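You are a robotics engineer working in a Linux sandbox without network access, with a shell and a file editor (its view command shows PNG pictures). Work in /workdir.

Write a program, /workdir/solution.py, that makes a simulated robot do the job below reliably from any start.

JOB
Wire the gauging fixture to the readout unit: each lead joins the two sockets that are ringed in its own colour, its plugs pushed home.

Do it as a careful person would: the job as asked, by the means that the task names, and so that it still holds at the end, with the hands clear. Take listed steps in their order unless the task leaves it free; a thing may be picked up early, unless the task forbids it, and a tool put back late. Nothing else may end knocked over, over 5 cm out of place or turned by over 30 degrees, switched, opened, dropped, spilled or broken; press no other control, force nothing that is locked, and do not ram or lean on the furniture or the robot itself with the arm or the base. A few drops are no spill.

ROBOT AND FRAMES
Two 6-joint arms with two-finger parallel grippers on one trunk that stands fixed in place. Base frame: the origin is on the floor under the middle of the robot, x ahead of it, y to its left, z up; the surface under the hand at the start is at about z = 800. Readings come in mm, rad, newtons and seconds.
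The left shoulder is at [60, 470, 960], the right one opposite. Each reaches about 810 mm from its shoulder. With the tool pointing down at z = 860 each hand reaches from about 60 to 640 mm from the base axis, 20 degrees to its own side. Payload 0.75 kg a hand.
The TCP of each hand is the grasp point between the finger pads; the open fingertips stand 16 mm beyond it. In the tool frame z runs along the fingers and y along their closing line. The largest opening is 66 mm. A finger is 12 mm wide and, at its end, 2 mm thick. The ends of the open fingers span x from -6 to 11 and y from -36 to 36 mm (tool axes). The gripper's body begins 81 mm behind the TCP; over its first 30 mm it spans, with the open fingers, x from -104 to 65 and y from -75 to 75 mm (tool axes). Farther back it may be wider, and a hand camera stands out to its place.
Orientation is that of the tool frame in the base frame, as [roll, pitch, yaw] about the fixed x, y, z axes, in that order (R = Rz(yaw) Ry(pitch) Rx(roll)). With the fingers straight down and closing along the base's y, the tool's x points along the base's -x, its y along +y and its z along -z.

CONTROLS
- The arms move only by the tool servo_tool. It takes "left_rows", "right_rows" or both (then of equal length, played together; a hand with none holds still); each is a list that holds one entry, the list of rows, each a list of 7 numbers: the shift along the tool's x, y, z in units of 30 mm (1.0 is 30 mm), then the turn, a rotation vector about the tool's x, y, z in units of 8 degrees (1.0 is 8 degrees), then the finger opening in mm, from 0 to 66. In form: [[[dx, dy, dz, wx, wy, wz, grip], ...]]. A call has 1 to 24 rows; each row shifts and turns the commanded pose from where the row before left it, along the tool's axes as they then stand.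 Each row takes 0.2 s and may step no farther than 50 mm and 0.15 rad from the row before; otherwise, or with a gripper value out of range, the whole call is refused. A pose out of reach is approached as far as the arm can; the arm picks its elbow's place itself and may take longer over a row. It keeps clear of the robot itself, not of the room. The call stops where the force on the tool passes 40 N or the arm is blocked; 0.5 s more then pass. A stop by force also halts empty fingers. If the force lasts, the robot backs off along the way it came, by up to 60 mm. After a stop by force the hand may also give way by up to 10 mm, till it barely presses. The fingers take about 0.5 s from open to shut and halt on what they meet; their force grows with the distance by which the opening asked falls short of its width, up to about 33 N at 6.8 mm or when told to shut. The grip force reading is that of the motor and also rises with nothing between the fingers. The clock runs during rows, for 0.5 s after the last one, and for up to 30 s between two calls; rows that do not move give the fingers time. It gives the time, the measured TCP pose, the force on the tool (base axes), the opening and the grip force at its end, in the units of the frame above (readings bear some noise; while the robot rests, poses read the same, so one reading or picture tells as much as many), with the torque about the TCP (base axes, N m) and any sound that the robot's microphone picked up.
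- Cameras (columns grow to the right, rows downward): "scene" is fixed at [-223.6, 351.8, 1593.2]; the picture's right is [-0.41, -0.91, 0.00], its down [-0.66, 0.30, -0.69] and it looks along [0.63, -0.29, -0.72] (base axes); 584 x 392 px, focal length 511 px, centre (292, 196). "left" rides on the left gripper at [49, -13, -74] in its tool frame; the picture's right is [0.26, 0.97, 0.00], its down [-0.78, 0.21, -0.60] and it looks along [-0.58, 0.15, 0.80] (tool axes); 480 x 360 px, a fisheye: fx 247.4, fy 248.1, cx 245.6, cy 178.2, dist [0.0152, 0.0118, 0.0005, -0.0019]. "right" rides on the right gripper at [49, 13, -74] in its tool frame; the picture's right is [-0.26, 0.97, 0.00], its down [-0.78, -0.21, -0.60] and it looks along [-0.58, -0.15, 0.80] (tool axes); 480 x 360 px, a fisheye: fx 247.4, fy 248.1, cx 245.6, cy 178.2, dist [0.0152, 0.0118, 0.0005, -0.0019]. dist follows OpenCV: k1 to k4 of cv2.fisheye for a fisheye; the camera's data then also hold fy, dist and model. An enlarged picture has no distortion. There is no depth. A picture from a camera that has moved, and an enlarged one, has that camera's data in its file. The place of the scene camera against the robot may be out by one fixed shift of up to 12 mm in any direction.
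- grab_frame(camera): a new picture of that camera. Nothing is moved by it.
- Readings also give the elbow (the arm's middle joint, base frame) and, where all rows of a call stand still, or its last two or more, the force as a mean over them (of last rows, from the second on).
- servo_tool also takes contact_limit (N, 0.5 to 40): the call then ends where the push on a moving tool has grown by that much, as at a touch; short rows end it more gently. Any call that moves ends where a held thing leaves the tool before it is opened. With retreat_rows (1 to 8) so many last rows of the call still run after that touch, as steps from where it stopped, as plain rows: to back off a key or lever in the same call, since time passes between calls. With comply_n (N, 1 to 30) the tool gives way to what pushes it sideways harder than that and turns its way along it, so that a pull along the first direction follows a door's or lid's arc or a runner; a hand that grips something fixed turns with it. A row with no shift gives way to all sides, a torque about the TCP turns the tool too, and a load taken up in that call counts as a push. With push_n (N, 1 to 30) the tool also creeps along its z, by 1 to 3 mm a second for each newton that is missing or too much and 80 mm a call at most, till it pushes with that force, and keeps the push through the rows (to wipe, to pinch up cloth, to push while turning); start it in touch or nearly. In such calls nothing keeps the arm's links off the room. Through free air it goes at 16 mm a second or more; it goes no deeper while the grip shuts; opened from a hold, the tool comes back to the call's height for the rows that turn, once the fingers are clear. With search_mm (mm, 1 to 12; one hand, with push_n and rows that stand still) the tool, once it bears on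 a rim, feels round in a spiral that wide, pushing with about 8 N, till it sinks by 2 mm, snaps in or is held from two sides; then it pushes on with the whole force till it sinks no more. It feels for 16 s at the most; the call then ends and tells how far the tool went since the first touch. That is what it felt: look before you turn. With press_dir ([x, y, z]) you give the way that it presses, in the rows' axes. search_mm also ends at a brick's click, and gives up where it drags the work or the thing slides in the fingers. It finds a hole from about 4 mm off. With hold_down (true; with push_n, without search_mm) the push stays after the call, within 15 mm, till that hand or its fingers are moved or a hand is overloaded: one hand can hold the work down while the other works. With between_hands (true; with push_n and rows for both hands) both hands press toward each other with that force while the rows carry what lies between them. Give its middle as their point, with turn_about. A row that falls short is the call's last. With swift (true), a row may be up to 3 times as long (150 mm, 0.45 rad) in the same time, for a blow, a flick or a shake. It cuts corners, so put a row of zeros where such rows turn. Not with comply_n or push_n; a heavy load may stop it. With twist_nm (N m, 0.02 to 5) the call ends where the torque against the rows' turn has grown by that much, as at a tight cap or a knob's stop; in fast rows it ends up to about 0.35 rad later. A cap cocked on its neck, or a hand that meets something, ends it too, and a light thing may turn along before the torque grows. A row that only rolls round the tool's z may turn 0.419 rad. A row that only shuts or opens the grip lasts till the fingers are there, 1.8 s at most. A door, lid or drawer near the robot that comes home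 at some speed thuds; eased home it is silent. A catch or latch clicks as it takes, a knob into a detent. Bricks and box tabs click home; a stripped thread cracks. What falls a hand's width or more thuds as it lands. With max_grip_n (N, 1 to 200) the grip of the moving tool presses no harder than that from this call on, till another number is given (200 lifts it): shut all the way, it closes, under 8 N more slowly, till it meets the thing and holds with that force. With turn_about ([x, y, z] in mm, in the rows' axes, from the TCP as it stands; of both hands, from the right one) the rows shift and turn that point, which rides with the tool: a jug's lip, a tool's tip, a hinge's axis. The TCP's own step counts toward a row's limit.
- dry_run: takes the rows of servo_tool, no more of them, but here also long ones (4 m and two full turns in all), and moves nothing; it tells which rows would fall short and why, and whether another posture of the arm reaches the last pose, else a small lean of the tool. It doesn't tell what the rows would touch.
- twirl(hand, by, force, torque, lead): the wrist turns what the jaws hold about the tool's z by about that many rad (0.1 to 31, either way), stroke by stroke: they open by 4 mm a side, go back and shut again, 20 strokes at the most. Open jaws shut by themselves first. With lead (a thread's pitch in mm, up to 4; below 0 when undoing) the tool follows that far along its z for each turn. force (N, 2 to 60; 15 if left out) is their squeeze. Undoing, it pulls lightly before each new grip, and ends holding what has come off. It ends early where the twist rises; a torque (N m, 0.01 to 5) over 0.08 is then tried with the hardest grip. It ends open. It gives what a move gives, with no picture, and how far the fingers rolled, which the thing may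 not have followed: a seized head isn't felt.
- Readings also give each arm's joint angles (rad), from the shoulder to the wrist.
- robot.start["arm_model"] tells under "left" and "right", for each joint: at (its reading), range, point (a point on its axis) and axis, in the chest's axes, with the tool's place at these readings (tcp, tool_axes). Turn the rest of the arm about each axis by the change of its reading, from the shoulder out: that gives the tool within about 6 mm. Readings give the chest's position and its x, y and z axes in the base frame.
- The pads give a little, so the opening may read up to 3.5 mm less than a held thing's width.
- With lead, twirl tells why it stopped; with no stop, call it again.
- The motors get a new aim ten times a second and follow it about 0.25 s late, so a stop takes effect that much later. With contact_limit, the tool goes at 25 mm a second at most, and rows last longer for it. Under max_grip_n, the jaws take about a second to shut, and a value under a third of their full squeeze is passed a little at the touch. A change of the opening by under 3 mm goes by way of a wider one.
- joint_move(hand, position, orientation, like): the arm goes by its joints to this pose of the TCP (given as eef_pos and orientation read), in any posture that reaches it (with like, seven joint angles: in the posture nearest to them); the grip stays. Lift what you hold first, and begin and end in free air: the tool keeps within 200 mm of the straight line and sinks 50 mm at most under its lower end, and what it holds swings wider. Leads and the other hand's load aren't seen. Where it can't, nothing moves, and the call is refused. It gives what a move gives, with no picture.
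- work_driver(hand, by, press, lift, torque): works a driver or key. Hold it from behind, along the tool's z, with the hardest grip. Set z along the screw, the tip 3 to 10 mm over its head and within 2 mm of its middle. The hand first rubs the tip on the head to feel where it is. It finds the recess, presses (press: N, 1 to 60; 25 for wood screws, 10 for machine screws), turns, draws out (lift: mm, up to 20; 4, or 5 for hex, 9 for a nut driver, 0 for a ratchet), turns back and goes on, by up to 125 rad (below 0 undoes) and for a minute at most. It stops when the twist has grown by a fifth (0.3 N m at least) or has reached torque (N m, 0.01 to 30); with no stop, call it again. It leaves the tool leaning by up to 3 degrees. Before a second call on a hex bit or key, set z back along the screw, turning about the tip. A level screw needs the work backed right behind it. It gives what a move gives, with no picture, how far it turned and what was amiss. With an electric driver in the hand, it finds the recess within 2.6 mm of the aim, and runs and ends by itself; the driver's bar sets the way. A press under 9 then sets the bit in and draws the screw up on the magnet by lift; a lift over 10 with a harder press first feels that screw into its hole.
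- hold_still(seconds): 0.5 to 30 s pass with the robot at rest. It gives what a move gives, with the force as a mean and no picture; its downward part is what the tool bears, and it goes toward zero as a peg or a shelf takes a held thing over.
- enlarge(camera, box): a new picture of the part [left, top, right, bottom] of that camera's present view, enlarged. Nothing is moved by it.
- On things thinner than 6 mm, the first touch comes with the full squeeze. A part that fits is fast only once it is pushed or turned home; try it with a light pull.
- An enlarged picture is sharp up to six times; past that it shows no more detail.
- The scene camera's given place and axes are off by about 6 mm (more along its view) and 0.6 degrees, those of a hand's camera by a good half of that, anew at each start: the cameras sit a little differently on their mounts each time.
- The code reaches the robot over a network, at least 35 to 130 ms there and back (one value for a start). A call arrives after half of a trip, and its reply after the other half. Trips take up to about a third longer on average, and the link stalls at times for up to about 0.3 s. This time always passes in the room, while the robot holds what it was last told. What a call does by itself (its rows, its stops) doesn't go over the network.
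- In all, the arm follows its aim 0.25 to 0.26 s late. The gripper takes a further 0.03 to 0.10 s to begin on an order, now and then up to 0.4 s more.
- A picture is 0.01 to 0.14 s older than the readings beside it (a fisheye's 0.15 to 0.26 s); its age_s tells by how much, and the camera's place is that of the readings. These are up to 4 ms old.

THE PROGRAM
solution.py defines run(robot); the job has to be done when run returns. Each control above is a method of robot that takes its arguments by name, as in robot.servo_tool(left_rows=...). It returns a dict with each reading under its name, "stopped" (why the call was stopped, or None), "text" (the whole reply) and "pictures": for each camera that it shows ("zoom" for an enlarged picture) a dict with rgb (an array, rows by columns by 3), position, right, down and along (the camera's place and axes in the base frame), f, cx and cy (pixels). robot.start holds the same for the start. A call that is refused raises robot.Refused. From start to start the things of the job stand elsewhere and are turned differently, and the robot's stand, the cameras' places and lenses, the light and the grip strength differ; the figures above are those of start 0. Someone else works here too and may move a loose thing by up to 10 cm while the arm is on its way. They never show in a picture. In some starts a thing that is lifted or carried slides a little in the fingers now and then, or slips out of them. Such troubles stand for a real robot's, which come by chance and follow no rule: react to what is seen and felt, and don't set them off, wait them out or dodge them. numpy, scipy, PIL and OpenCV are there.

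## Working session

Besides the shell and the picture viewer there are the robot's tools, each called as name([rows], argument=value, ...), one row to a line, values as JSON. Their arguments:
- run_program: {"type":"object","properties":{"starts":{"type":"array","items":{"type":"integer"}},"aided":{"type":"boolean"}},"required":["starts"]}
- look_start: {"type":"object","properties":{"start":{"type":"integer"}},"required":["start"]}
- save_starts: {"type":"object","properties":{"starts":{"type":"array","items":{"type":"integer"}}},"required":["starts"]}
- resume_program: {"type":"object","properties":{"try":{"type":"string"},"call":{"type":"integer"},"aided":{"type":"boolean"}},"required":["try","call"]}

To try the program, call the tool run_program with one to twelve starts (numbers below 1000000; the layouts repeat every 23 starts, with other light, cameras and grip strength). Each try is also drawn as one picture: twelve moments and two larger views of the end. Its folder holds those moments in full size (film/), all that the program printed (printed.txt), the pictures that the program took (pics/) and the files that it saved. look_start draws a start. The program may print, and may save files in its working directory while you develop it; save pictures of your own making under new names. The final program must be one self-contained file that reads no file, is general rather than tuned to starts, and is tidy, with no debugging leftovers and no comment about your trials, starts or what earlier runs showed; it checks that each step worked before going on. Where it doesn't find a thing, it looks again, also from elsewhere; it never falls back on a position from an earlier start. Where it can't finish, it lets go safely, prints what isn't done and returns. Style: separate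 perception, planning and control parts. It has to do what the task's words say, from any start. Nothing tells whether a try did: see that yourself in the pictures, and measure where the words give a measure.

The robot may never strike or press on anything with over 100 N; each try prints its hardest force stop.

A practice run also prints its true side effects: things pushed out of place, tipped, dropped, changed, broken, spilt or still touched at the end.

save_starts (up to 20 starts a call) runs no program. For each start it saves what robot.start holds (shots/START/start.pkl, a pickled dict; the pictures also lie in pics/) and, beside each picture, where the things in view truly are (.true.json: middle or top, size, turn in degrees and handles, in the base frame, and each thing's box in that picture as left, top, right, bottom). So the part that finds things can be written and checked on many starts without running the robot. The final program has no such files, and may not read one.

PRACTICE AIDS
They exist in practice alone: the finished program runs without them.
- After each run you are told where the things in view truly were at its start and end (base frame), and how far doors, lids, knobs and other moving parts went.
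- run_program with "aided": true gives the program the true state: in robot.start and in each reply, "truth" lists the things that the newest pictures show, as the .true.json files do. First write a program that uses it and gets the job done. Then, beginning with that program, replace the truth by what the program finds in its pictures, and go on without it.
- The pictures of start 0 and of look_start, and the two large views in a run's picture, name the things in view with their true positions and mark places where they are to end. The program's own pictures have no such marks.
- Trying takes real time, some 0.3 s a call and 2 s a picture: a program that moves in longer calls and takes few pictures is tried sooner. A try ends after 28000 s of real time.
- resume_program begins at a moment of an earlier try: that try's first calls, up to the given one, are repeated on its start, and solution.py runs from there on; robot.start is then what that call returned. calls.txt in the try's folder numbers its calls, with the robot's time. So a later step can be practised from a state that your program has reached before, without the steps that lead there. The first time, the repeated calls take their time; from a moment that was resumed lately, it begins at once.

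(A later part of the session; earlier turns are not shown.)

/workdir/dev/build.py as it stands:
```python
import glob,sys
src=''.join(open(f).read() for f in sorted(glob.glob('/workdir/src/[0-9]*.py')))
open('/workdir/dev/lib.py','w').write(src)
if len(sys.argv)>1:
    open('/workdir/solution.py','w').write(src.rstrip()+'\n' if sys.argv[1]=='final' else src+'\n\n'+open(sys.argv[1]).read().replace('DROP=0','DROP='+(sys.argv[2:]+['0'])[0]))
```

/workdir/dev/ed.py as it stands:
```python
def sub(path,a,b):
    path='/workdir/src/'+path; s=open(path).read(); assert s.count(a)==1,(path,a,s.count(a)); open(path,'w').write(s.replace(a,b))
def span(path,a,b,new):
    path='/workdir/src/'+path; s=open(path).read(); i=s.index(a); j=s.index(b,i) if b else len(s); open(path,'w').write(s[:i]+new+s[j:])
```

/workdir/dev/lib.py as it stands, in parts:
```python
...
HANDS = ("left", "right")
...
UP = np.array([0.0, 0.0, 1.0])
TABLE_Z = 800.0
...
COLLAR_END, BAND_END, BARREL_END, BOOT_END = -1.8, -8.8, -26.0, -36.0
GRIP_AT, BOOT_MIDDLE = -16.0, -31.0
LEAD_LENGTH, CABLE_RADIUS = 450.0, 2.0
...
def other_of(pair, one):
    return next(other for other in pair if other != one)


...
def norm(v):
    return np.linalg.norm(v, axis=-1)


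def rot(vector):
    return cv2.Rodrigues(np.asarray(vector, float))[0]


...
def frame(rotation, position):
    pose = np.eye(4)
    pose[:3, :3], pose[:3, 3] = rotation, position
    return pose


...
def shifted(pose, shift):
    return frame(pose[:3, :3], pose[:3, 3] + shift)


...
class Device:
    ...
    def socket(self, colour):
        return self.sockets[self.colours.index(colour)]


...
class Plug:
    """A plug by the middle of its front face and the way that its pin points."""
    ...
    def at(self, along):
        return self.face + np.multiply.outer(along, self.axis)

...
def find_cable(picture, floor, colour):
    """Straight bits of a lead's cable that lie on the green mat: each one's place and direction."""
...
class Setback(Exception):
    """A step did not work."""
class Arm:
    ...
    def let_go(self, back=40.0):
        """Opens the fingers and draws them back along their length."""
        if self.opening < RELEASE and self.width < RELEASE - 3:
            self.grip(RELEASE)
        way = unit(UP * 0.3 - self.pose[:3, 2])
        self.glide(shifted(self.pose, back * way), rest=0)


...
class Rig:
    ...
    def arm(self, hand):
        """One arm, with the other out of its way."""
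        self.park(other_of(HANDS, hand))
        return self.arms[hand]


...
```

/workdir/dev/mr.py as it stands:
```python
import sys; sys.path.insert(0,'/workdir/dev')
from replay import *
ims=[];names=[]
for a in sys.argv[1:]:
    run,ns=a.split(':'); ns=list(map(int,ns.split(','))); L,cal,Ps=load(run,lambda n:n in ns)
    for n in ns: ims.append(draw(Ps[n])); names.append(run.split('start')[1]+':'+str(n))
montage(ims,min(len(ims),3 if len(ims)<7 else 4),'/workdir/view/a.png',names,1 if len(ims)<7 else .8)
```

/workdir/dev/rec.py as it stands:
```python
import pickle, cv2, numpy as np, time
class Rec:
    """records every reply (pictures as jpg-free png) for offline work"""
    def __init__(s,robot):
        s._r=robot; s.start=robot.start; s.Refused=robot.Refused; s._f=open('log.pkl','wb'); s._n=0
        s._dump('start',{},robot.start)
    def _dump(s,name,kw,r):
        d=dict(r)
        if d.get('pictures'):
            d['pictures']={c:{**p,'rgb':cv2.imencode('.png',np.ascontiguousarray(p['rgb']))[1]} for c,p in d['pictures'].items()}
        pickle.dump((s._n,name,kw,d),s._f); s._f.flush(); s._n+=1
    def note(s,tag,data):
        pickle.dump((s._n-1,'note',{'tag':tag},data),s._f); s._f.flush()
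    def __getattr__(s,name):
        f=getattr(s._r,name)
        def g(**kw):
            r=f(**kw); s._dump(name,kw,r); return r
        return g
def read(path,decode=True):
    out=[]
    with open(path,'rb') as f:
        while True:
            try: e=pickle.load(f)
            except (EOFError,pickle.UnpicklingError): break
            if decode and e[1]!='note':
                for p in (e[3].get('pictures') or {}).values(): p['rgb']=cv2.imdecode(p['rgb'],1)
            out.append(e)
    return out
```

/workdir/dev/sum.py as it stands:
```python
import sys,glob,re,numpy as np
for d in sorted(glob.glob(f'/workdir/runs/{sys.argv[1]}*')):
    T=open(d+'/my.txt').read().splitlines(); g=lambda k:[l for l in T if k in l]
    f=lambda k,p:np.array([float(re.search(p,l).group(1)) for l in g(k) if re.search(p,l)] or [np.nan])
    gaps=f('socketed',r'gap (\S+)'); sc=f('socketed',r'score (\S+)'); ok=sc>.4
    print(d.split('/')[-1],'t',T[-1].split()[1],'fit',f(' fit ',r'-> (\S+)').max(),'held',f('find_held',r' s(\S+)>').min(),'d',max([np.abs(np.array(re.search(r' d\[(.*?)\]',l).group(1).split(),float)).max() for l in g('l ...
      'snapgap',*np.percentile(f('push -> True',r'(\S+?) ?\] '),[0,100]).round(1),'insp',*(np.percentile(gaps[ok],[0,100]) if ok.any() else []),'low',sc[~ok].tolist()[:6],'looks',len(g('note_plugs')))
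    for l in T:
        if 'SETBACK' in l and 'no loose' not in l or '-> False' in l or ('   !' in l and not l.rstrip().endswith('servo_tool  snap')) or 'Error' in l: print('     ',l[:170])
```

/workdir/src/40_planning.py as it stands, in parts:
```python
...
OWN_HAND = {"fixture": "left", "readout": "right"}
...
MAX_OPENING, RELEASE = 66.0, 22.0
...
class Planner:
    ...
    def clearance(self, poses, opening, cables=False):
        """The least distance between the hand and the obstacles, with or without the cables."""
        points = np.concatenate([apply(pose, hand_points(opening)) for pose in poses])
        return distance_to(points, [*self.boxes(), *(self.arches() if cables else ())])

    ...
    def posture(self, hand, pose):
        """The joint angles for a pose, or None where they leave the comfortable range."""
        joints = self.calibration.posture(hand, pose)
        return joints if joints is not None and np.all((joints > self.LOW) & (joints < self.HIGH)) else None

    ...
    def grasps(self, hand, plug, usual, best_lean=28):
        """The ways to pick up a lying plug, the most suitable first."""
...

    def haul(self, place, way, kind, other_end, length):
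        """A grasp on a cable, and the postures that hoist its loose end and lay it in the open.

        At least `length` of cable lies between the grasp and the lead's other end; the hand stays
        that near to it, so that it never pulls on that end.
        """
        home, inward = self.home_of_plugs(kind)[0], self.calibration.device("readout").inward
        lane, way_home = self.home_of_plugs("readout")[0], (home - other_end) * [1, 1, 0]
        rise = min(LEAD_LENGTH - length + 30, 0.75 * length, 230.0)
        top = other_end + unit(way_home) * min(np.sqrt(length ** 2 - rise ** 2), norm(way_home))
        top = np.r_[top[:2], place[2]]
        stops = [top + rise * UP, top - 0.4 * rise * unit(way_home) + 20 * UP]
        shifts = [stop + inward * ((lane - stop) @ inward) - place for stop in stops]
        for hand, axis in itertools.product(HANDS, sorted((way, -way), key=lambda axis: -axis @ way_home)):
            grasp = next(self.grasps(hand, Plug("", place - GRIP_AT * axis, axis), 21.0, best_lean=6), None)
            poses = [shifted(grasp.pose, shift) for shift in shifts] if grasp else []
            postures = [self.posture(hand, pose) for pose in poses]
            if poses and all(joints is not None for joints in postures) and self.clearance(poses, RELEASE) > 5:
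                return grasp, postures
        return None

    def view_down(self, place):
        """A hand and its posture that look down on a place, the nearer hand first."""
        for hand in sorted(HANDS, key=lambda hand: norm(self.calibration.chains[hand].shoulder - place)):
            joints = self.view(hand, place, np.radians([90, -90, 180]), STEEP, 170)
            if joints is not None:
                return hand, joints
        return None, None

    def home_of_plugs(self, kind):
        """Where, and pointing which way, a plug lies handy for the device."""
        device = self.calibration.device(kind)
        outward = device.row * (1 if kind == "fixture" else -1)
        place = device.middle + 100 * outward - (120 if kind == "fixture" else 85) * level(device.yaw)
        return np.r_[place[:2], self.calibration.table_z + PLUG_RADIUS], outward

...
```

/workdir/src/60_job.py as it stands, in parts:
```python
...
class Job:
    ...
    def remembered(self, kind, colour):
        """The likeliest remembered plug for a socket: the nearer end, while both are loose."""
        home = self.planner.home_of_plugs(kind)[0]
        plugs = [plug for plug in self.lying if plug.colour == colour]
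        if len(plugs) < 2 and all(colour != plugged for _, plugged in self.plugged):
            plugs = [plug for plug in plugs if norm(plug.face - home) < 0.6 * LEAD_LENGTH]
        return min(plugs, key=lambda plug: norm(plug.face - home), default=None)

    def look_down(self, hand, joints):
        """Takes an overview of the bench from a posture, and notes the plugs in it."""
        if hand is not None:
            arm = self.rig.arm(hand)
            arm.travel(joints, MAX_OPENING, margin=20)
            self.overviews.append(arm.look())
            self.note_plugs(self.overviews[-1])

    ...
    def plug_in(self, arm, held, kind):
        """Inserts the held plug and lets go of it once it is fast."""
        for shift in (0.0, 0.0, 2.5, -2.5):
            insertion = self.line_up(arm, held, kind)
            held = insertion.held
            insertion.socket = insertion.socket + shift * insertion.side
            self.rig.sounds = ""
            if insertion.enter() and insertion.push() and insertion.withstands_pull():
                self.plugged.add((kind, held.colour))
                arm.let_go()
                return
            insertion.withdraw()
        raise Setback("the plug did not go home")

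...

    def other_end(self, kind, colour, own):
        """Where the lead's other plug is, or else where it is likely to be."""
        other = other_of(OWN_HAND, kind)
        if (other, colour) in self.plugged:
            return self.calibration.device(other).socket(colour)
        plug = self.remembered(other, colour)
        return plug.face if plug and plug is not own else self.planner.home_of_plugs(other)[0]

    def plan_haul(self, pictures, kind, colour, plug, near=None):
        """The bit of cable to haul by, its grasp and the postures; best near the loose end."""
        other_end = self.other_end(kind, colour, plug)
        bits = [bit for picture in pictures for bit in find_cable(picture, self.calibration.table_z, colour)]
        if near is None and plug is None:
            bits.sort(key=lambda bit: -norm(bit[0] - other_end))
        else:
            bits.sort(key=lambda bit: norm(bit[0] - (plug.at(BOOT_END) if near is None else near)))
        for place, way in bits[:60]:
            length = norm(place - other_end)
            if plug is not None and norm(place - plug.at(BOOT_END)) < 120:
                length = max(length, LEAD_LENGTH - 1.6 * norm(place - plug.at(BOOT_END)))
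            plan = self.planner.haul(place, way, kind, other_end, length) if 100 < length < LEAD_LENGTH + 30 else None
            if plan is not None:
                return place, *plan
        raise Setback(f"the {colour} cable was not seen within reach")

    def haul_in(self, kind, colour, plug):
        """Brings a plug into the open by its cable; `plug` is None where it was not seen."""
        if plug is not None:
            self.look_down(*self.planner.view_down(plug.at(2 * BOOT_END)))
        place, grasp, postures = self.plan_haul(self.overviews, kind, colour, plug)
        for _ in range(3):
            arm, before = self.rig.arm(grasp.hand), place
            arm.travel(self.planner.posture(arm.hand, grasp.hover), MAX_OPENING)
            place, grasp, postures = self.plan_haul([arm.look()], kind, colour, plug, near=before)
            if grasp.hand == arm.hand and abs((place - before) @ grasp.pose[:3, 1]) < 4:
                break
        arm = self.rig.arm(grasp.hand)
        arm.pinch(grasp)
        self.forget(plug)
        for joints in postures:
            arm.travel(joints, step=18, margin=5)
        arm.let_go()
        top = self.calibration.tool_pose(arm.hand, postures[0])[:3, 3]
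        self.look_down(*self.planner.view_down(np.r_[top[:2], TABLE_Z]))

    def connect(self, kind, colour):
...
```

run_program(starts=[201])

```text
start 201: the program ran to its end; ended at 446 s after 217 calls; force stops 0; side effects: none; picture: runs/022_start201/film.png
truly, at the start (base frame, mm): green lead middle [252.0, 35.0, 802.0]; green plug middle [252.0, 284.0, 806.0], turned -1.0 degrees; green plug middle [245.0, -213.0, 806.0], turned 179.0 degrees; red lead middle [290.0, 19.0, 803.0]; red plug middle [290.0, 263.0, 806.0], turned -1.0 degrees; red plug middle [283.0, -224.0, 806.0], turned 179.0 degrees; blue lead middle [325.0, 20.0, 803.0]; blue plug middle [321.0, 269.0, 806.0], turned 0.0 degrees; blue plug middle [321.0, -229.0, 806.0], turned 180.0 degrees; yellow lead middle [350.0, -42.0, 803.0]; yellow plug middle [341.0, 202.0, 806.0], turned 1.0 degrees; yellow plug middle [351.0, -286.0, 806.0], turned -179.0 degrees; drill bush middle [334.0, -340.0, 815.0], turned -90.0 degrees; drill bush middle [370.0, -340.0, 815.0], turned -90.0 degrees; drill bush middle [406.0, -340.0, 815.0], turned -90.0 degrees; drill bush middle [334.0, -376.0, 815.0], turned -90.0 degrees
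truly, at the end (base frame, mm): green lead middle [343.0, -18.0, 869.0]; green plug middle [428.0, 135.0, 881.0], turned -54.0 degrees; green plug middle [378.0, -175.0, 830.0], turned -85.0 degrees; red lead middle [371.0, 36.0, 891.0]; red plug middle [428.0, 215.0, 881.0], turned -32.0 degrees; red plug middle [378.0, -135.0, 830.0], turned -87.0 degrees; blue lead middle [347.0, 8.0, 848.0]; blue plug middle [428.0, 95.0, 881.0], turned -64.0 degrees; blue plug middle [377.0, -95.0, 830.0], turned -88.0 degrees; yellow lead middle [374.0, 43.0, 868.0]; yellow plug middle [428.0, 175.0, 881.0], turned 147.0 degrees; yellow plug middle [378.0, -55.0, 830.0], turned -91.0 degrees; shaft blank middle [274.0, -580.0, 819.0], turned 90.0 degrees; bush plate middle [338.0, -580.0, 806.0], turned -89.0 degrees; drill bush middle [334.0, -376.0, 815.0], turned -90.0 degrees; drill bush middle [370.0, -376.0, 815.0], turned -90.0 degrees
truly, parts that move: dial arm turns from 0 (shut) to 100 (open) degrees: -0 at the start, -0 to -0 on the way, -0 at the end; dial plunger slides from 0 (shut) to 8 (open) mm: -0 at the start, -0 to -0 on the way, -0 at the end; dial needle turns from 0 (shut) to 576 (open) degrees: -0.1 at the start, -0.1 to -0.1 on the way, -0.1 at the end
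All four leads are connected.
```

```bash
cd /workdir; cp solution.py dev/fallback.py; OMP_NUM_THREADS=1 python dev/mr.py 021_start119:141,151,178,180,239,251; python - <<'E'
import sys; sys.path.insert(0,'/workdir/dev')
from rec import read
for n,name,kw,r in read('/workdir/runs/021_start119/log.pkl',False):
    if n in (151,178,180,251,278): print(n,[(t['name'] if 'name' in t else t) for t in r['truth'] if 'red' in str(t)][:1], [t.get('middle') for t in r['truth'] if 'red plug' in str(t)])
E
```

```text
151 ['red lead'] [None, None]
178 ['red lead'] [None, None]
180 ['red lead'] [None, None]
251 ['red lead'] [None, None]
278 ['red lead'] [None, None]
```

View /workdir/view/a.png

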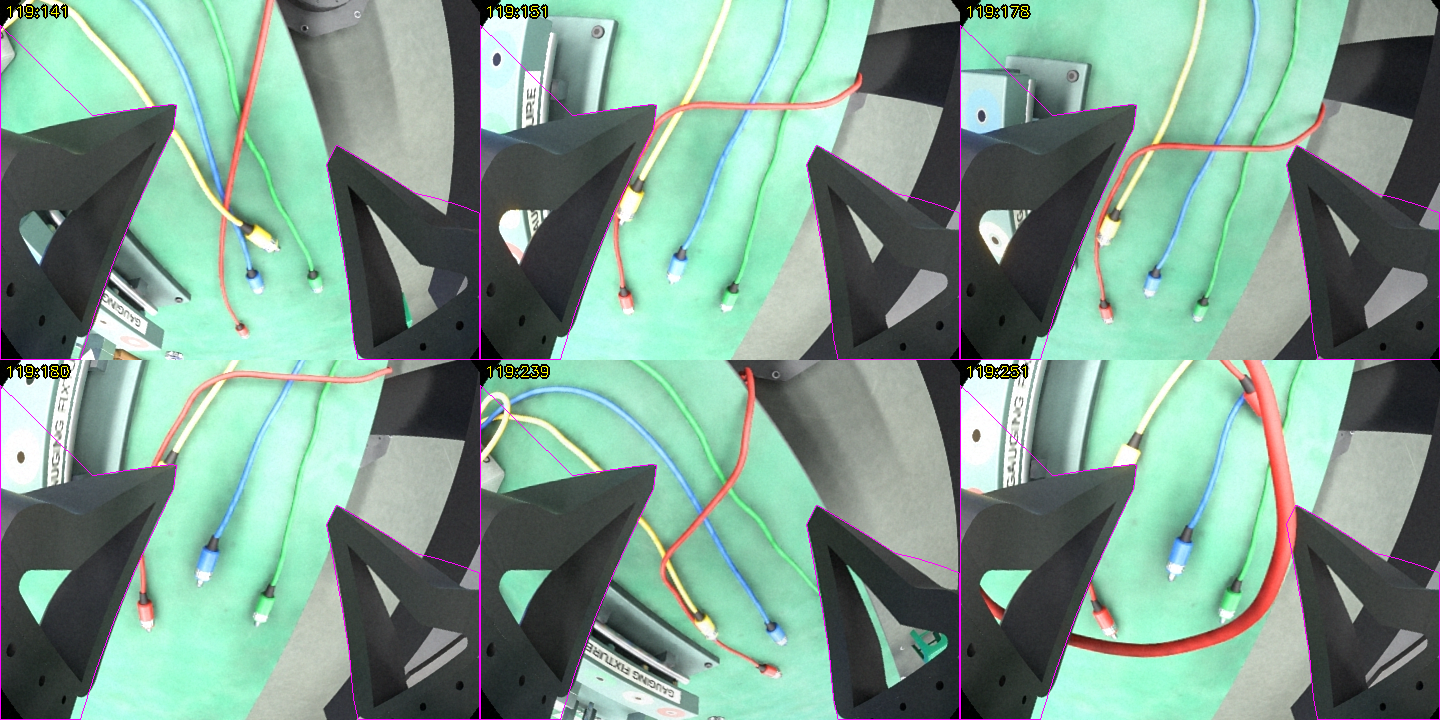

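```bash
cd /workdir; cat > /tmp/e.py <<'E'
import sys; sys.path.insert(0,'/workdir/dev')
from ed import *
span('40_planning.py','    def haul(','    def view_down','''    def haul(self, place, way, kind, other_end, length):
        """A grasp on a cable, and the postures that hoist its loose end and lay it along the bench.

        `way` leads on to the loose end. At least `length` of cable lies between the grasp and the
        lead's other end; the hand stays that near to it, so that it never pulls on that end.
        """
        lane, along = self.home_of_plugs("readout")
        distance = (self.home_of_plugs(kind)[0] - other_end) @ along
        along, aside = along * np.sign(distance), (other_end - lane) @ np.cross(UP, along)
        rise = min(LEAD_LENGTH - length + 60, 0.8 * length, 240.0)
        reach = np.sqrt(max(length ** 2 - rise ** 2 - aside ** 2, 0))
        top = lane + along * ((other_end - lane) @ along + min(reach, abs(distance)))
        stops = [top + rise * UP, top - 0.25 * rise * along + 15 * UP]
        turn = rot(UP * np.clip(np.arctan2(np.cross(way, along)[2], way @ along), -1.5, 1.5))
        for hand, axis in itertools.product(HANDS, (way, -way)):
            grasp = next(self.grasps(hand, Plug("", place - GRIP_AT * axis, axis), 21.0, best_lean=6), None)
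            poses = [frame(turn, stop) @ shifted(grasp.pose, -place) for stop in stops] if grasp else []
            postures = [self.posture(hand, pose) for pose in poses]
            if poses and all(joints is not None for joints in postures) and self.clearance(poses, RELEASE) > 5:
                return grasp, postures
        return None

''')
span('60_job.py','    def other_end(','    def haul_in(','''    def other_end(self, kind, colour, own):
        """Where the cable meets the lead's other plug, or else where that is likely to be."""
        other = other_of(OWN_HAND, kind)
        if (other, colour) in self.plugged:
            device = self.calibration.device(other)
            return device.socket(colour) + BOOT_END * device.inward
        plug = self.remembered(other, colour)
        return plug.at(BOOT_END) if plug and plug is not own else self.planner.home_of_plugs(other)[0]

    def plan_haul(self, pictures, kind, colour, plug, near=None):
        """The bit of cable to haul by, its grasp and the postures; best near the loose end."""
        other_end = self.other_end(kind, colour, plug)
        bits = [bit for picture in pictures for bit in find_cable(picture, self.calibration.table_z, colour)]
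        if near is None and plug is None:
            bits.sort(key=lambda bit: -norm(bit[0] - other_end))
        else:
            bits.sort(key=lambda bit: norm(bit[0] - (plug.at(BOOT_END) if near is None else near)))
        for place, way in bits[:60]:
            onward, length = place - other_end, norm(place - other_end)
            if plug is not None and norm(plug.at(BOOT_END) - place) < 120:
                onward = plug.at(BOOT_END) - place
                length = max(length, LEAD_LENGTH - 30 - 1.5 * norm(onward))
            if 100 < length < LEAD_LENGTH:
                plan = self.planner.haul(place, way * np.sign(way @ onward), kind, other_end, length)
                if plan is not None:
                    return place, *plan
        raise Setback(f"the {colour} cable was not seen within reach")

''')
sub('60_job.py','''        arm.let_go()
        top =''','''        arm.let_go(back=120)
        top =''')
sub('60_job.py','''        self.look_down(*self.planner.view_down(np.r_[top[:2], TABLE_Z]))
''','''        self.look_down(*self.planner.view_down(np.r_[top[:2], TABLE_Z]))
''')
E
python /tmp/e.py; python dev/build.py dev/trace.py;  python -c "import solution"; rm -f my.txt
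```

```text
(no output)
```

run_program(starts=[119,27,50,73], aided=true)

```text
start 119: the program ran to its end; ended at 585 s after 277 calls; force stops 0; side effects: none; picture: runs/023_start119/film.png
truly, at the start (base frame, mm): green lead middle [363.0, 123.0, 802.0]; green plug middle [362.0, 372.0, 806.0], turned -1.0 degrees; green plug middle [356.0, -125.0, 806.0], turned 179.0 degrees; red lead middle [398.0, 226.0, 797.0]; red plug middle [474.0, 444.0, 807.0], turned -8.0 degrees; red plug middle [295.0, 94.0, 701.0], turned 136.0 degrees; blue lead middle [409.0, 97.0, 802.0]; blue plug middle [408.0, 342.0, 806.0], turned -6.0 degrees; blue plug middle [419.0, -147.0, 806.0], turned 177.0 degrees; yellow lead middle [403.0, 37.0, 805.0]; yellow plug middle [383.0, 269.0, 807.0], turned 15.0 degrees; yellow plug middle [364.0, -202.0, 806.0], turned 170.0 degrees; drill bush middle [434.0, -240.0, 815.0], turned -90.0 degrees; thumb nut middle [373.0, -280.0, 807.0], turned -90.0 degrees; drill bush middle [470.0, -240.0, 815.0], turned -90.0 degrees; drill bush middle [434.0, -276.0, 815.0], turned -90.0 degrees
truly, at the end (base frame, mm): green lead middle [449.0, 82.0, 851.0]; green plug middle [528.0, 235.0, 881.0], turned -72.0 degrees; green plug middle [478.0, -75.0, 830.0], turned 91.0 degrees; red lead middle [461.0, 143.0, 862.0]; red plug middle [528.0, 315.0, 881.0], turned -17.0 degrees; red plug middle [478.0, -35.0, 830.0], turned -91.0 degrees; blue lead middle [479.0, 115.0, 849.0]; blue plug middle [529.0, 195.0, 881.0], turned -76.0 degrees; blue plug middle [478.0, 5.0, 830.0], turned -88.0 degrees; yellow lead middle [479.0, 131.0, 860.0]; yellow plug middle [528.0, 275.0, 881.0], turned 171.0 degrees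; yellow plug middle [478.0, 45.0, 830.0], turned -88.0 degrees; shaft blank middle [374.0, -480.0, 819.0], turned 90.0 degrees; bush plate middle [438.0, -480.0, 806.0], turned -88.0 degrees; vee block middle [432.0, -685.0, 815.0], turned -12.0 degrees; thumb nut middle [373.0, -280.0, 807.0], turned -90.0 degrees
truly, parts that move: dial needle turns from 0 (shut) to 576 (open) degrees: -0.1 at the start, -0.1 to -0.1 on the way, -0.1 at the end; dial arm turns from 0 (shut) to 100 (open) degrees: -0 at the start, -0 to -0 on the way, -0 at the end; dial plunger slides from 0 (shut) to 8 (open) mm: -0 at the start, -0 to -0 on the way, -0 at the end
All four leads are connected.

start 27: the program ran to its end; ended at 627 s after 300 calls; force stops 0; side effects: none; picture: runs/023_start27/film.png
truly, at the start (base frame, mm): green lead middle [363.0, 123.0, 802.0]; green plug middle [362.0, 372.0, 806.0], turned -1.0 degrees; green plug middle [356.0, -125.0, 806.0], turned 179.0 degrees; red lead middle [398.0, 226.0, 797.0]; red plug middle [474.0, 444.0, 807.0], turned -8.0 degrees; red plug middle [297.0, 92.0, 701.0], turned 137.0 degrees; blue lead middle [409.0, 97.0, 802.0]; blue plug middle [408.0, 342.0, 806.0], turned -6.0 degrees; blue plug middle [419.0, -147.0, 806.0], turned 177.0 degrees; yellow lead middle [403.0, 37.0, 805.0]; yellow plug middle [383.0, 269.0, 807.0], turned 15.0 degrees; yellow plug middle [364.0, -202.0, 806.0], turned 170.0 degrees; drill bush middle [434.0, -240.0, 815.0], turned -90.0 degrees; drill bush middle [470.0, -240.0, 815.0], turned -90.0 degrees; thumb nut middle [373.0, -280.0, 807.0], turned -90.0 degrees; drill bush middle [434.0, -276.0, 815.0], turned -90.0 degrees
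truly, at the end (base frame, mm): green lead middle [447.0, 85.0, 850.0]; green plug middle [528.0, 235.0, 881.0], turned -75.0 degrees; green plug middle [477.0, -75.0, 830.0], turned -83.0 degrees; red lead middle [463.0, 143.0, 868.0]; red plug middle [528.0, 315.0, 881.0], turned 35.0 degrees; red plug middle [477.0, -34.0, 830.0], turned -92.0 degrees; blue lead middle [469.0, 107.0, 849.0]; blue plug middle [528.0, 195.0, 881.0], turned -101.0 degrees; blue plug middle [478.0, 5.0, 830.0], turned -92.0 degrees; yellow lead middle [480.0, 131.0, 860.0]; yellow plug middle [527.0, 276.0, 882.0], turned 172.0 degrees; yellow plug middle [478.0, 45.0, 830.0], turned -88.0 degrees; shaft blank middle [374.0, -480.0, 819.0], turned 90.0 degrees; bush plate middle [438.0, -480.0, 806.0], turned -88.0 degrees; vee block middle [432.0, -685.0, 815.0], turned -12.0 degrees; thumb nut middle [373.0, -280.0, 807.0], turned -90.0 degrees
truly, parts that move: dial needle turns from 0 (shut) to 576 (open) degrees: -0.1 at the start, -0.1 to -0.1 on the way, -0.1 at the end; dial arm turns from 0 (shut) to 100 (open) degrees: -0 at the start, -0 to -0 on the way, -0 at the end; dial plunger slides from 0 (shut) to 8 (open) mm: -0 at the start, -0 to -0 on the way, -0 at the end
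All four leads are connected.

start 50: the program ran to its end; ended at 720 s after 322 calls; force stops 2, the hardest at 50 N; side effects: none; picture: runs/023_start50/film.png
truly, at the start (base frame, mm): green lead middle [363.0, 123.0, 802.0]; green plug middle [362.0, 372.0, 806.0], turned -1.0 degrees; green plug middle [356.0, -125.0, 806.0], turned 179.0 degrees; red lead middle [398.0, 226.0, 797.0]; red plug middle [474.0, 444.0, 807.0], turned -8.0 degrees; red plug middle [296.0, 93.0, 701.0], turned 136.0 degrees; blue lead middle [409.0, 97.0, 802.0]; blue plug middle [408.0, 342.0, 806.0], turned -6.0 degrees; blue plug middle [419.0, -147.0, 806.0], turned 177.0 degrees; yellow lead middle [403.0, 37.0, 805.0]; yellow plug middle [383.0, 269.0, 807.0], turned 15.0 degrees; yellow plug middle [364.0, -202.0, 806.0], turned 170.0 degrees; drill bush middle [434.0, -240.0, 815.0], turned -90.0 degrees; thumb nut middle [373.0, -280.0, 807.0], turned -90.0 degrees; drill bush middle [470.0, -240.0, 815.0], turned -90.0 degrees; drill bush middle [434.0, -276.0, 815.0], turned -90.0 degrees
truly, at the end (base frame, mm): green lead middle [443.0, 81.0, 862.0]; green plug middle [528.0, 235.0, 881.0], turned -72.0 degrees; green plug middle [477.0, -75.0, 830.0], turned 89.0 degrees; red lead middle [495.0, 124.0, 886.0]; red plug middle [528.0, 315.0, 881.0], turned -121.0 degrees; red plug middle [477.0, -34.0, 830.0], turned 88.0 degrees; blue lead middle [460.0, 104.0, 844.0]; blue plug middle [528.0, 195.0, 881.0], turned -140.0 degrees; blue plug middle [478.0, 5.0, 830.0], turned -90.0 degrees; yellow lead middle [462.0, 149.0, 860.0]; yellow plug middle [528.0, 275.0, 881.0], turned 58.0 degrees; yellow plug middle [478.0, 45.0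, 830.0], turned -90.0 degrees; shaft blank middle [374.0, -480.0, 819.0], turned 90.0 degrees; bush plate middle [438.0, -480.0, 806.0], turned -88.0 degrees; vee block middle [432.0, -685.0, 815.0], turned -12.0 degrees; thumb nut middle [373.0, -280.0, 807.0], turned -90.0 degrees
truly, parts that move: dial needle turns from 0 (shut) to 576 (open) degrees: -0.1 at the start, -0.1 to -0.1 on the way, -0.1 at the end; dial arm turns from 0 (shut) to 100 (open) degrees: -0 at the start, -0 to -0 on the way, -0 at the end; dial plunger slides from 0 (shut) to 8 (open) mm: -0 at the start, -0 to -0 on the way, -0 at the end; right bench drawer slides from 0 (shut) to 340 (open) mm: 0 at the start, 0 to 0 on the way, 0 at the end
yellow at the fixture: the fingers did not get beside the plug
yellow at the fixture: something is in the way of the fingers
All four leads are connected.

start 73: the program ran to its end; ended at 1505 s after 567 calls; force stops 0; side effects: none; picture: runs/023_start73/film.png
truly, at the start (base frame, mm): green lead middle [363.0, 123.0, 802.0]; green plug middle [362.0, 372.0, 806.0], turned -1.0 degrees; green plug middle [356.0, -125.0, 806.0], turned 179.0 degrees; red lead middle [398.0, 226.0, 797.0]; red plug middle [474.0, 444.0, 807.0], turned -8.0 degrees; red plug middle [297.0, 92.0, 701.0], turned 137.0 degrees; blue lead middle [409.0, 97.0, 802.0]; blue plug middle [408.0, 342.0, 806.0], turned -6.0 degrees; blue plug middle [419.0, -147.0, 806.0], turned 177.0 degrees; yellow lead middle [403.0, 37.0, 805.0]; yellow plug middle [383.0, 269.0, 807.0], turned 15.0 degrees; yellow plug middle [364.0, -202.0, 806.0], turned 170.0 degrees; drill bush middle [434.0, -240.0, 815.0], turned -90.0 degrees; drill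 bush middle [470.0, -240.0, 815.0], turned -90.0 degrees; thumb nut middle [373.0, -280.0, 807.0], turned -90.0 degrees; drill bush middle [434.0, -276.0, 815.0], turned -90.0 degrees
truly, at the end (base frame, mm): green lead middle [438.0, 82.0, 850.0]; green plug middle [528.0, 235.0, 881.0], turned -55.0 degrees; green plug middle [478.0, -75.0, 829.0], turned -107.0 degrees; red lead middle [395.0, 111.0, 836.0]; red plug middle [429.0, 196.0, 807.0], turned 33.0 degrees; red plug middle [478.0, -34.0, 830.0], turned -92.0 degrees; blue lead middle [453.0, 111.0, 838.0]; blue plug middle [528.0, 195.0, 882.0], turned -121.0 degrees; blue plug middle [478.0, 5.0, 830.0], turned -90.0 degrees; yellow lead middle [423.0, 133.0, 849.0]; yellow plug middle [495.0, 128.0, 816.0], turned 15.0 degrees; yellow plug middle [478.0, 45.0, 830.0], turned -88.0 degrees; dial arm middle [688.0, 316.0, 925.0], turned to -0.0 degrees (shut 0.0, open 100.0); shaft blank middle [374.0, -480.0, 819.0], turned 90.0 degrees; 8 mm GO ring gauge middle [635.0, 515.0, 805.0], turned -103.0 degrees; bush plate middle [438.0, -480.0, 806.0], turned -88.0 degrees
truly, parts that move: dial needle turns from 0 (shut) to 576 (open) degrees: -0.1 at the start, -0.1 to -0.1 on the way, -0.1 at the end; dial arm turns from 0 (shut) to 100 (open) degrees: -0 at the start, -0 to -0 on the way, -0 at the end; dial plunger slides from 0 (shut) to 8 (open) mm: -0 at the start, -0 to -0 on the way, -0 at the end; lid of the gauge case turns from 0 (shut) to 105 (open) degrees: -0 at the start, -0 to -0 on the way, -0 at the end
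yellow at the fixture: the fingers closed to 0.0 mm, which is not a cable
yellow at the fixture: the yellow cable was not seen within reach
yellow at the fixture: the yellow cable was not seen within reach
yellow at the fixture: the yellow cable was not seen within reach
yellow at the fixture: the yellow cable was not seen within reach
ions)
  File "solution.py", line 1902, in call
    if self.reply['t']>CAP: raise RuntimeError('practice cap')
                            ^^^^^^^^^^^^^^^^^^^^^^^^^^^^^^^^^^
RuntimeError: practice cap
```

```bash
cd /workdir; python dev/sum.py 023 | cut -c1-200; cut -c1-200 runs/023_start50/my.txt | grep 'close_in <y\|SETBACK\| ! .*stop' | tail -8; echo; cut -c1-200 runs/023_start73/my.txt | grep -v 'settle\|socketed\| fit \|note_plugs -> \[\]\|withstands\|enter\|push\|snap\|find_held' | awk '$2>330 && $2<1000' | grep -v 'note_plugs -> [^y]*$' | head -40
```

```text
023_start119 t 585.0 fit 0.31 held 0.82 d 1.0 snapgap -1.7 3.1 insp 0.1 0.7 low [] looks 28
023_start27 t 627.3 fit 0.28 held 0.82 d 2.1 snapgap -0.1 2.3 insp -0.1 0.6 low [] looks 27
       84 198.3 push -> False [ 1.3 -4.5 -0.8]  w11.6
       95 216.1 push -> False [ 0.5 -2.8 -0.3]  w11.6
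023_start50 t 720.4 fit 0.3 held 0.76 d 0.9 snapgap 0.1 2.1 insp -0.3 1.0 low [] looks 43
      268 616.4    ! servo_tool stopped in row 3 (left hand): the force on the tool passed its limit at 46 N (the readings are from after the stop); the commanded pose is now t
      268 616.4 take SETBACK the fingers did not get beside the plug
      275 625.3    ! servo_tool stopped in row 4 (left hand): the force on the tool passed its limit at 50 N (the readings are from after the stop); the commanded pose is now t
      275 625.3 take SETBACK something is in the way of the fingers
023_start73 t 1505.1 fit 0.43 held 0.82 d 1.5 snapgap -0.1 1.1 insp 0.2 1.1 low [0.21, 0.16, 0.16] looks 125
      277 651.6 pinch SETBACK the fingers closed to 0.0 mm, which is not a cable
      277 651.6 haul_in SETBACK the fingers closed to 0.0 mm, which is not a cable
      327 791.3 plan_haul SETBACK the yellow cable was not seen within reach
      327 791.3 haul_in SETBACK the yellow cable was not seen within reach
      366 901.1 plan_haul SETBACK the yellow cable was not seen within reach
      366 901.1 haul_in SETBACK the yellow cable was not seen within reach
      410 1035.5 plan_haul SETBACK the yellow cable was not seen within reach
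      410 1035.5 haul_in SETBACK the yellow cable was not seen within reach
      486 1251.7 plan_haul SETBACK the yellow cable was not seen within reach
      486 1251.7 haul_in SETBACK the yellow cable was not seen within reach
      541 1417.4    ! servo_tool  pop
          if self.reply['t']>CAP: raise RuntimeError('practice cap')
      RuntimeError: practice cap
255 582.0 close_in <y [370.4 305.9 807.1] h171 p-1 s0.67> fixture 21.00 -> [None None] 
266 613.2 close_in <y [463.3 213.  807.1] h-100 p-1 s0.66> fixture 21.00 -> [<y [464.3 213.4 807.3] h-98 p1 s0.90> <G l o21 lean30 roll-0>] 
268 616.4    ! servo_tool stopped in row 3 (left hand): the force on the tool passed its limit at 46 N (the readings are from after the stop); the commanded pose is now the measured one 
268 616.4 take SETBACK the fingers did not get beside the plug
274 622.6 close_in <y [464.3 213.4 807.3] h-98 p1 s0.90> fixture 21.00 -> [<y [464.8 213.2 806.6] h-98 p-1 s0.75> <G l o21 lean30 roll0>] 
275 625.3    ! servo_tool stopped in row 4 (left hand): the force on the tool passed its limit at 50 N (the readings are from after the stop); the commanded pose is now the measured one 
275 625.3 take SETBACK something is in the way of the fingers
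278 629.0 close_in <y [464.8 213.2 806.6] h-98 p-1 s0.75> fixture 17.00 -> [<y [465.1 213.3 807.4] h-97 p1 s0.87> <G l o17 lean30 roll-0>] 

136 332.4 note_plugs -> [<b [414.8 351.7 807.4] h83 p1 s0.97> <g [361.2 382.2 806.8] h90 p1 s0.82> <y [370.7 281.4 806.7] h140 p-0 s0.75> <r [474.  454.3 807. ] h84 p0 s0.64>] 
136 332.4 plan_haul -> [[337.8 129.2 802.3] <G l o21 lean6 roll0> [[0.7 0.3 1.4 0.  1.4 2.2] [0.6 0.4 1.8 0.1 0.9 2.1]]] 
138 336.6 plan_haul -> [[345.1 134.2 802.3] <G l o21 lean6 roll0> [[0.7 0.2 1.4 0.  1.4 2.2] [0.6 0.4 1.9 0.1 0.9 2. ]]] 
142 342.4 pinch <G l o21 lean6 roll0> -> None 1.7 [348.5 132.6 803.4]
148 357.3 note_plugs -> [<b [415.2 352.  806.3] h85 p-2 s0.70> <g [362.7 386.7 806.5] h87 p-1 s0.67> <r [399.2 137.2 807.2] h18 p1 s0.62> <y [371.8 309.9 806.8] h-175 p0 s0.61> <r [467.4 431.7 807. ] 
148 357.3 haul_in readout red None -> None 
152 374.4 close_in <r [399.2 137.2 807.2] h18 p1 s0.62> readout 21.00 -> [<r [399.8 137.9 809.8] h19 p7 s0.90> <G r o21 lean38 roll-6>] 
156 380.2 take -> <r [16.8  1.8 22.4] h-0 p31 s0.90> 11.4
158 383.7 line_up -> <I <r [18.   0.1 20.9] h0 p31 s0.98> d[ 0.  -0.3 -0.4] side[0.0, 0.0, 1.0]> 
166 394.6 connect readout red -> None 
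168 399.3 close_in <g [ 357.1 -142.5  806.9] h-89 p1 s0.93> readout 21.00 -> [<g [ 357.9 -137.6  804.9] h-88 p-2 s0.93> <G r o21 lean30 roll0>] 
173 405.8 take -> <g [15.5  0.3 23.1] h0 p32 s0.93> 11.2
176 412.2 line_up -> <I <g [16.5 -0.  22.1] h-0 p30 s0.92> d[-0.   0.1 -0.7] side[0.0, 0.0, 1.0]> 
185 426.1 connect readout green -> None 
189 439.8 note_plugs -> [<y [372.7 310.4 805.9] h176 p-4 s0.90> <r [460.5 377.1 807.1] h75 p-0 s0.89> <b [418.2 351.6 807. ] h84 p0 s0.85> <g [362.6 366.9 806.9] h88 p-0 s0.84>] 
189 439.8 close_in <b [415.2 352.  806.3] h85 p-2 s0.70> fixture 21.00 -> [<b [418.2 351.6 807. ] h84 p0 s0.85> <G l o17 lean30 roll0>] 
193 445.6 take -> <b [18.4 -0.3 20. ] h-0 p30 s0.85> 11.6
195 450.9 line_up -> <I <b [18.3  0.4 20. ] h1 p28 s0.82> d[-0.4 -1.5  0. ] side[-0.59, 0.8, 0.0]> 
201 459.9 connect fixture blue -> None 
204 467.0 close_in <g [362.6 366.9 806.9] h88 p-0 s0.84> fixture 21.00 -> [<g [362.4 367.3 807.2] h89 p0 s0.89> <G l o21 lean30 roll0>] 
209 473.5 take -> <g [17.7  0.3 19.8] h-0 p30 s0.89> 11.6
212 479.9 line_up -> <I <g [17.7  0.  20.5] h-0 p29 s0.98> d[-0.3 -1.2  0. ] side[-0.41, 0.91, 0.0]> 
220 490.9 connect fixture green -> None 
224 498.0 close_in <y [372.7 310.4 805.9] h176 p-4 s0.90> fixture 21.00 -> [None None] 
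226 502.7 note_plugs -> [<r [463.1 377.8 807.1] h77 p0 s0.80> <y [520.9  85.8 806.9] h-64 p0 s0.49>] 
230 513.0 close_in <y [520.9  85.8 806.9] h-64 p0 s0.49> fixture 21.00 -> [None None] 
266 618.4 plan_haul -> [[478.5 231.5 802.3] <G l o21 lean29 roll-12> [[0.6 0.1 1.8 0.4 0.8 1.9] [0.7 0.4 1.9 0.7 0.4 1.6]]] 
269 631.0 plan_haul -> [[479.8 219.5 802.3] <G l o18 lean6 roll6> [[ 0.8  0.5  1.2 -0.2  1.5 -0.7] [ 0.9  0.7  1.3 -0.2  1.2 -0.6]]] 
273 644.8 plan_haul -> [[475.8 214.5 802.3] <G l o21 lean6 roll6> [[ 0.9  0.5  1.2 -0.2  1.4 -0.7] [ 0.9  0.7  1.3 -0.2  1.2 -0.6]]] 
277 651.6 pinch SETBACK the fingers closed to 0.0 mm, which is not a cable
277 651.6 haul_in SETBACK the fingers closed to 0.0 mm, which is not a cable
281 659.2 note_plugs -> [<r [451.2 383.4 807.3] h99 p1 s0.89> <y [447.6 163.  806.6] h56 p-1 s0.50>] 
284 664.2 close_in <y [447.6 163.  806.6] h56 p-1 s0.50> fixture 21.00 -> [None None] 
322 776.2 plan_haul -> [[480.3 233.8 802.3] <G l o21 lean36 roll18> [[ 1.   0.7  0.9 -0.6  1.9 -0.6] [ 1.   1.   0.8 -0.6  1.8 -0.4]]] 
327 791.3 plan_haul SETBACK the yellow cable was not seen within reach
327 791.3 haul_in SETBACK the yellow cable was not seen within reach
366 901.1 plan_haul SETBACK the yellow cable was not seen within reach
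366 901.1 haul_in SETBACK the yellow cable was not seen within reach
369 914.7 note_plugs -> [<r [451.4 383.3 807.1] h98 p1 s0.90> <y [449.8 164.8 806.7] h57 p-0 s0.43>] 
372 919.7 close_in <y [449.8 164.8 806.7] h57 p-0 s0.43> fixture 25.00 -> [None None] 
```

```bash
cd /workdir; ls; ls runs | tail -5; wc -l src/*.py; ls dev
```

```text
dev
pics
runs
shots
solution.py
src
start0
view
022_start201
023_start119
023_start27
023_start50
023_start73
  234 src/10_geometry.py
  138 src/20_picture.py
  145 src/22_sockets.py
  260 src/24_plugs.py
  139 src/30_calibration.py
  325 src/40_planning.py
  284 src/50_control.py
  338 src/60_job.py
 1863 total
24_plugs_old.py
__pycache__
ba0.py
ba1.py
ba2.py
build.py
cal1.py
cal2.py
calls.py
common.py
cov.py
ds
ds.py
e1.py
e2.py
e3.py
e4.py
e5.py
ed.py
fallback.py
fm.py
fs.py
ih.py
ik.py
kin0.py
kind.py
lagdata.py
lib.py
m.py
mont.py
moved.py
mr.py
patches.py
pl1.py
pl2.py
pl3.py
pl4.py
plan.py
plot.py
prof.py
rec.py
replay.py
res.py
sum.py
trace.py
```

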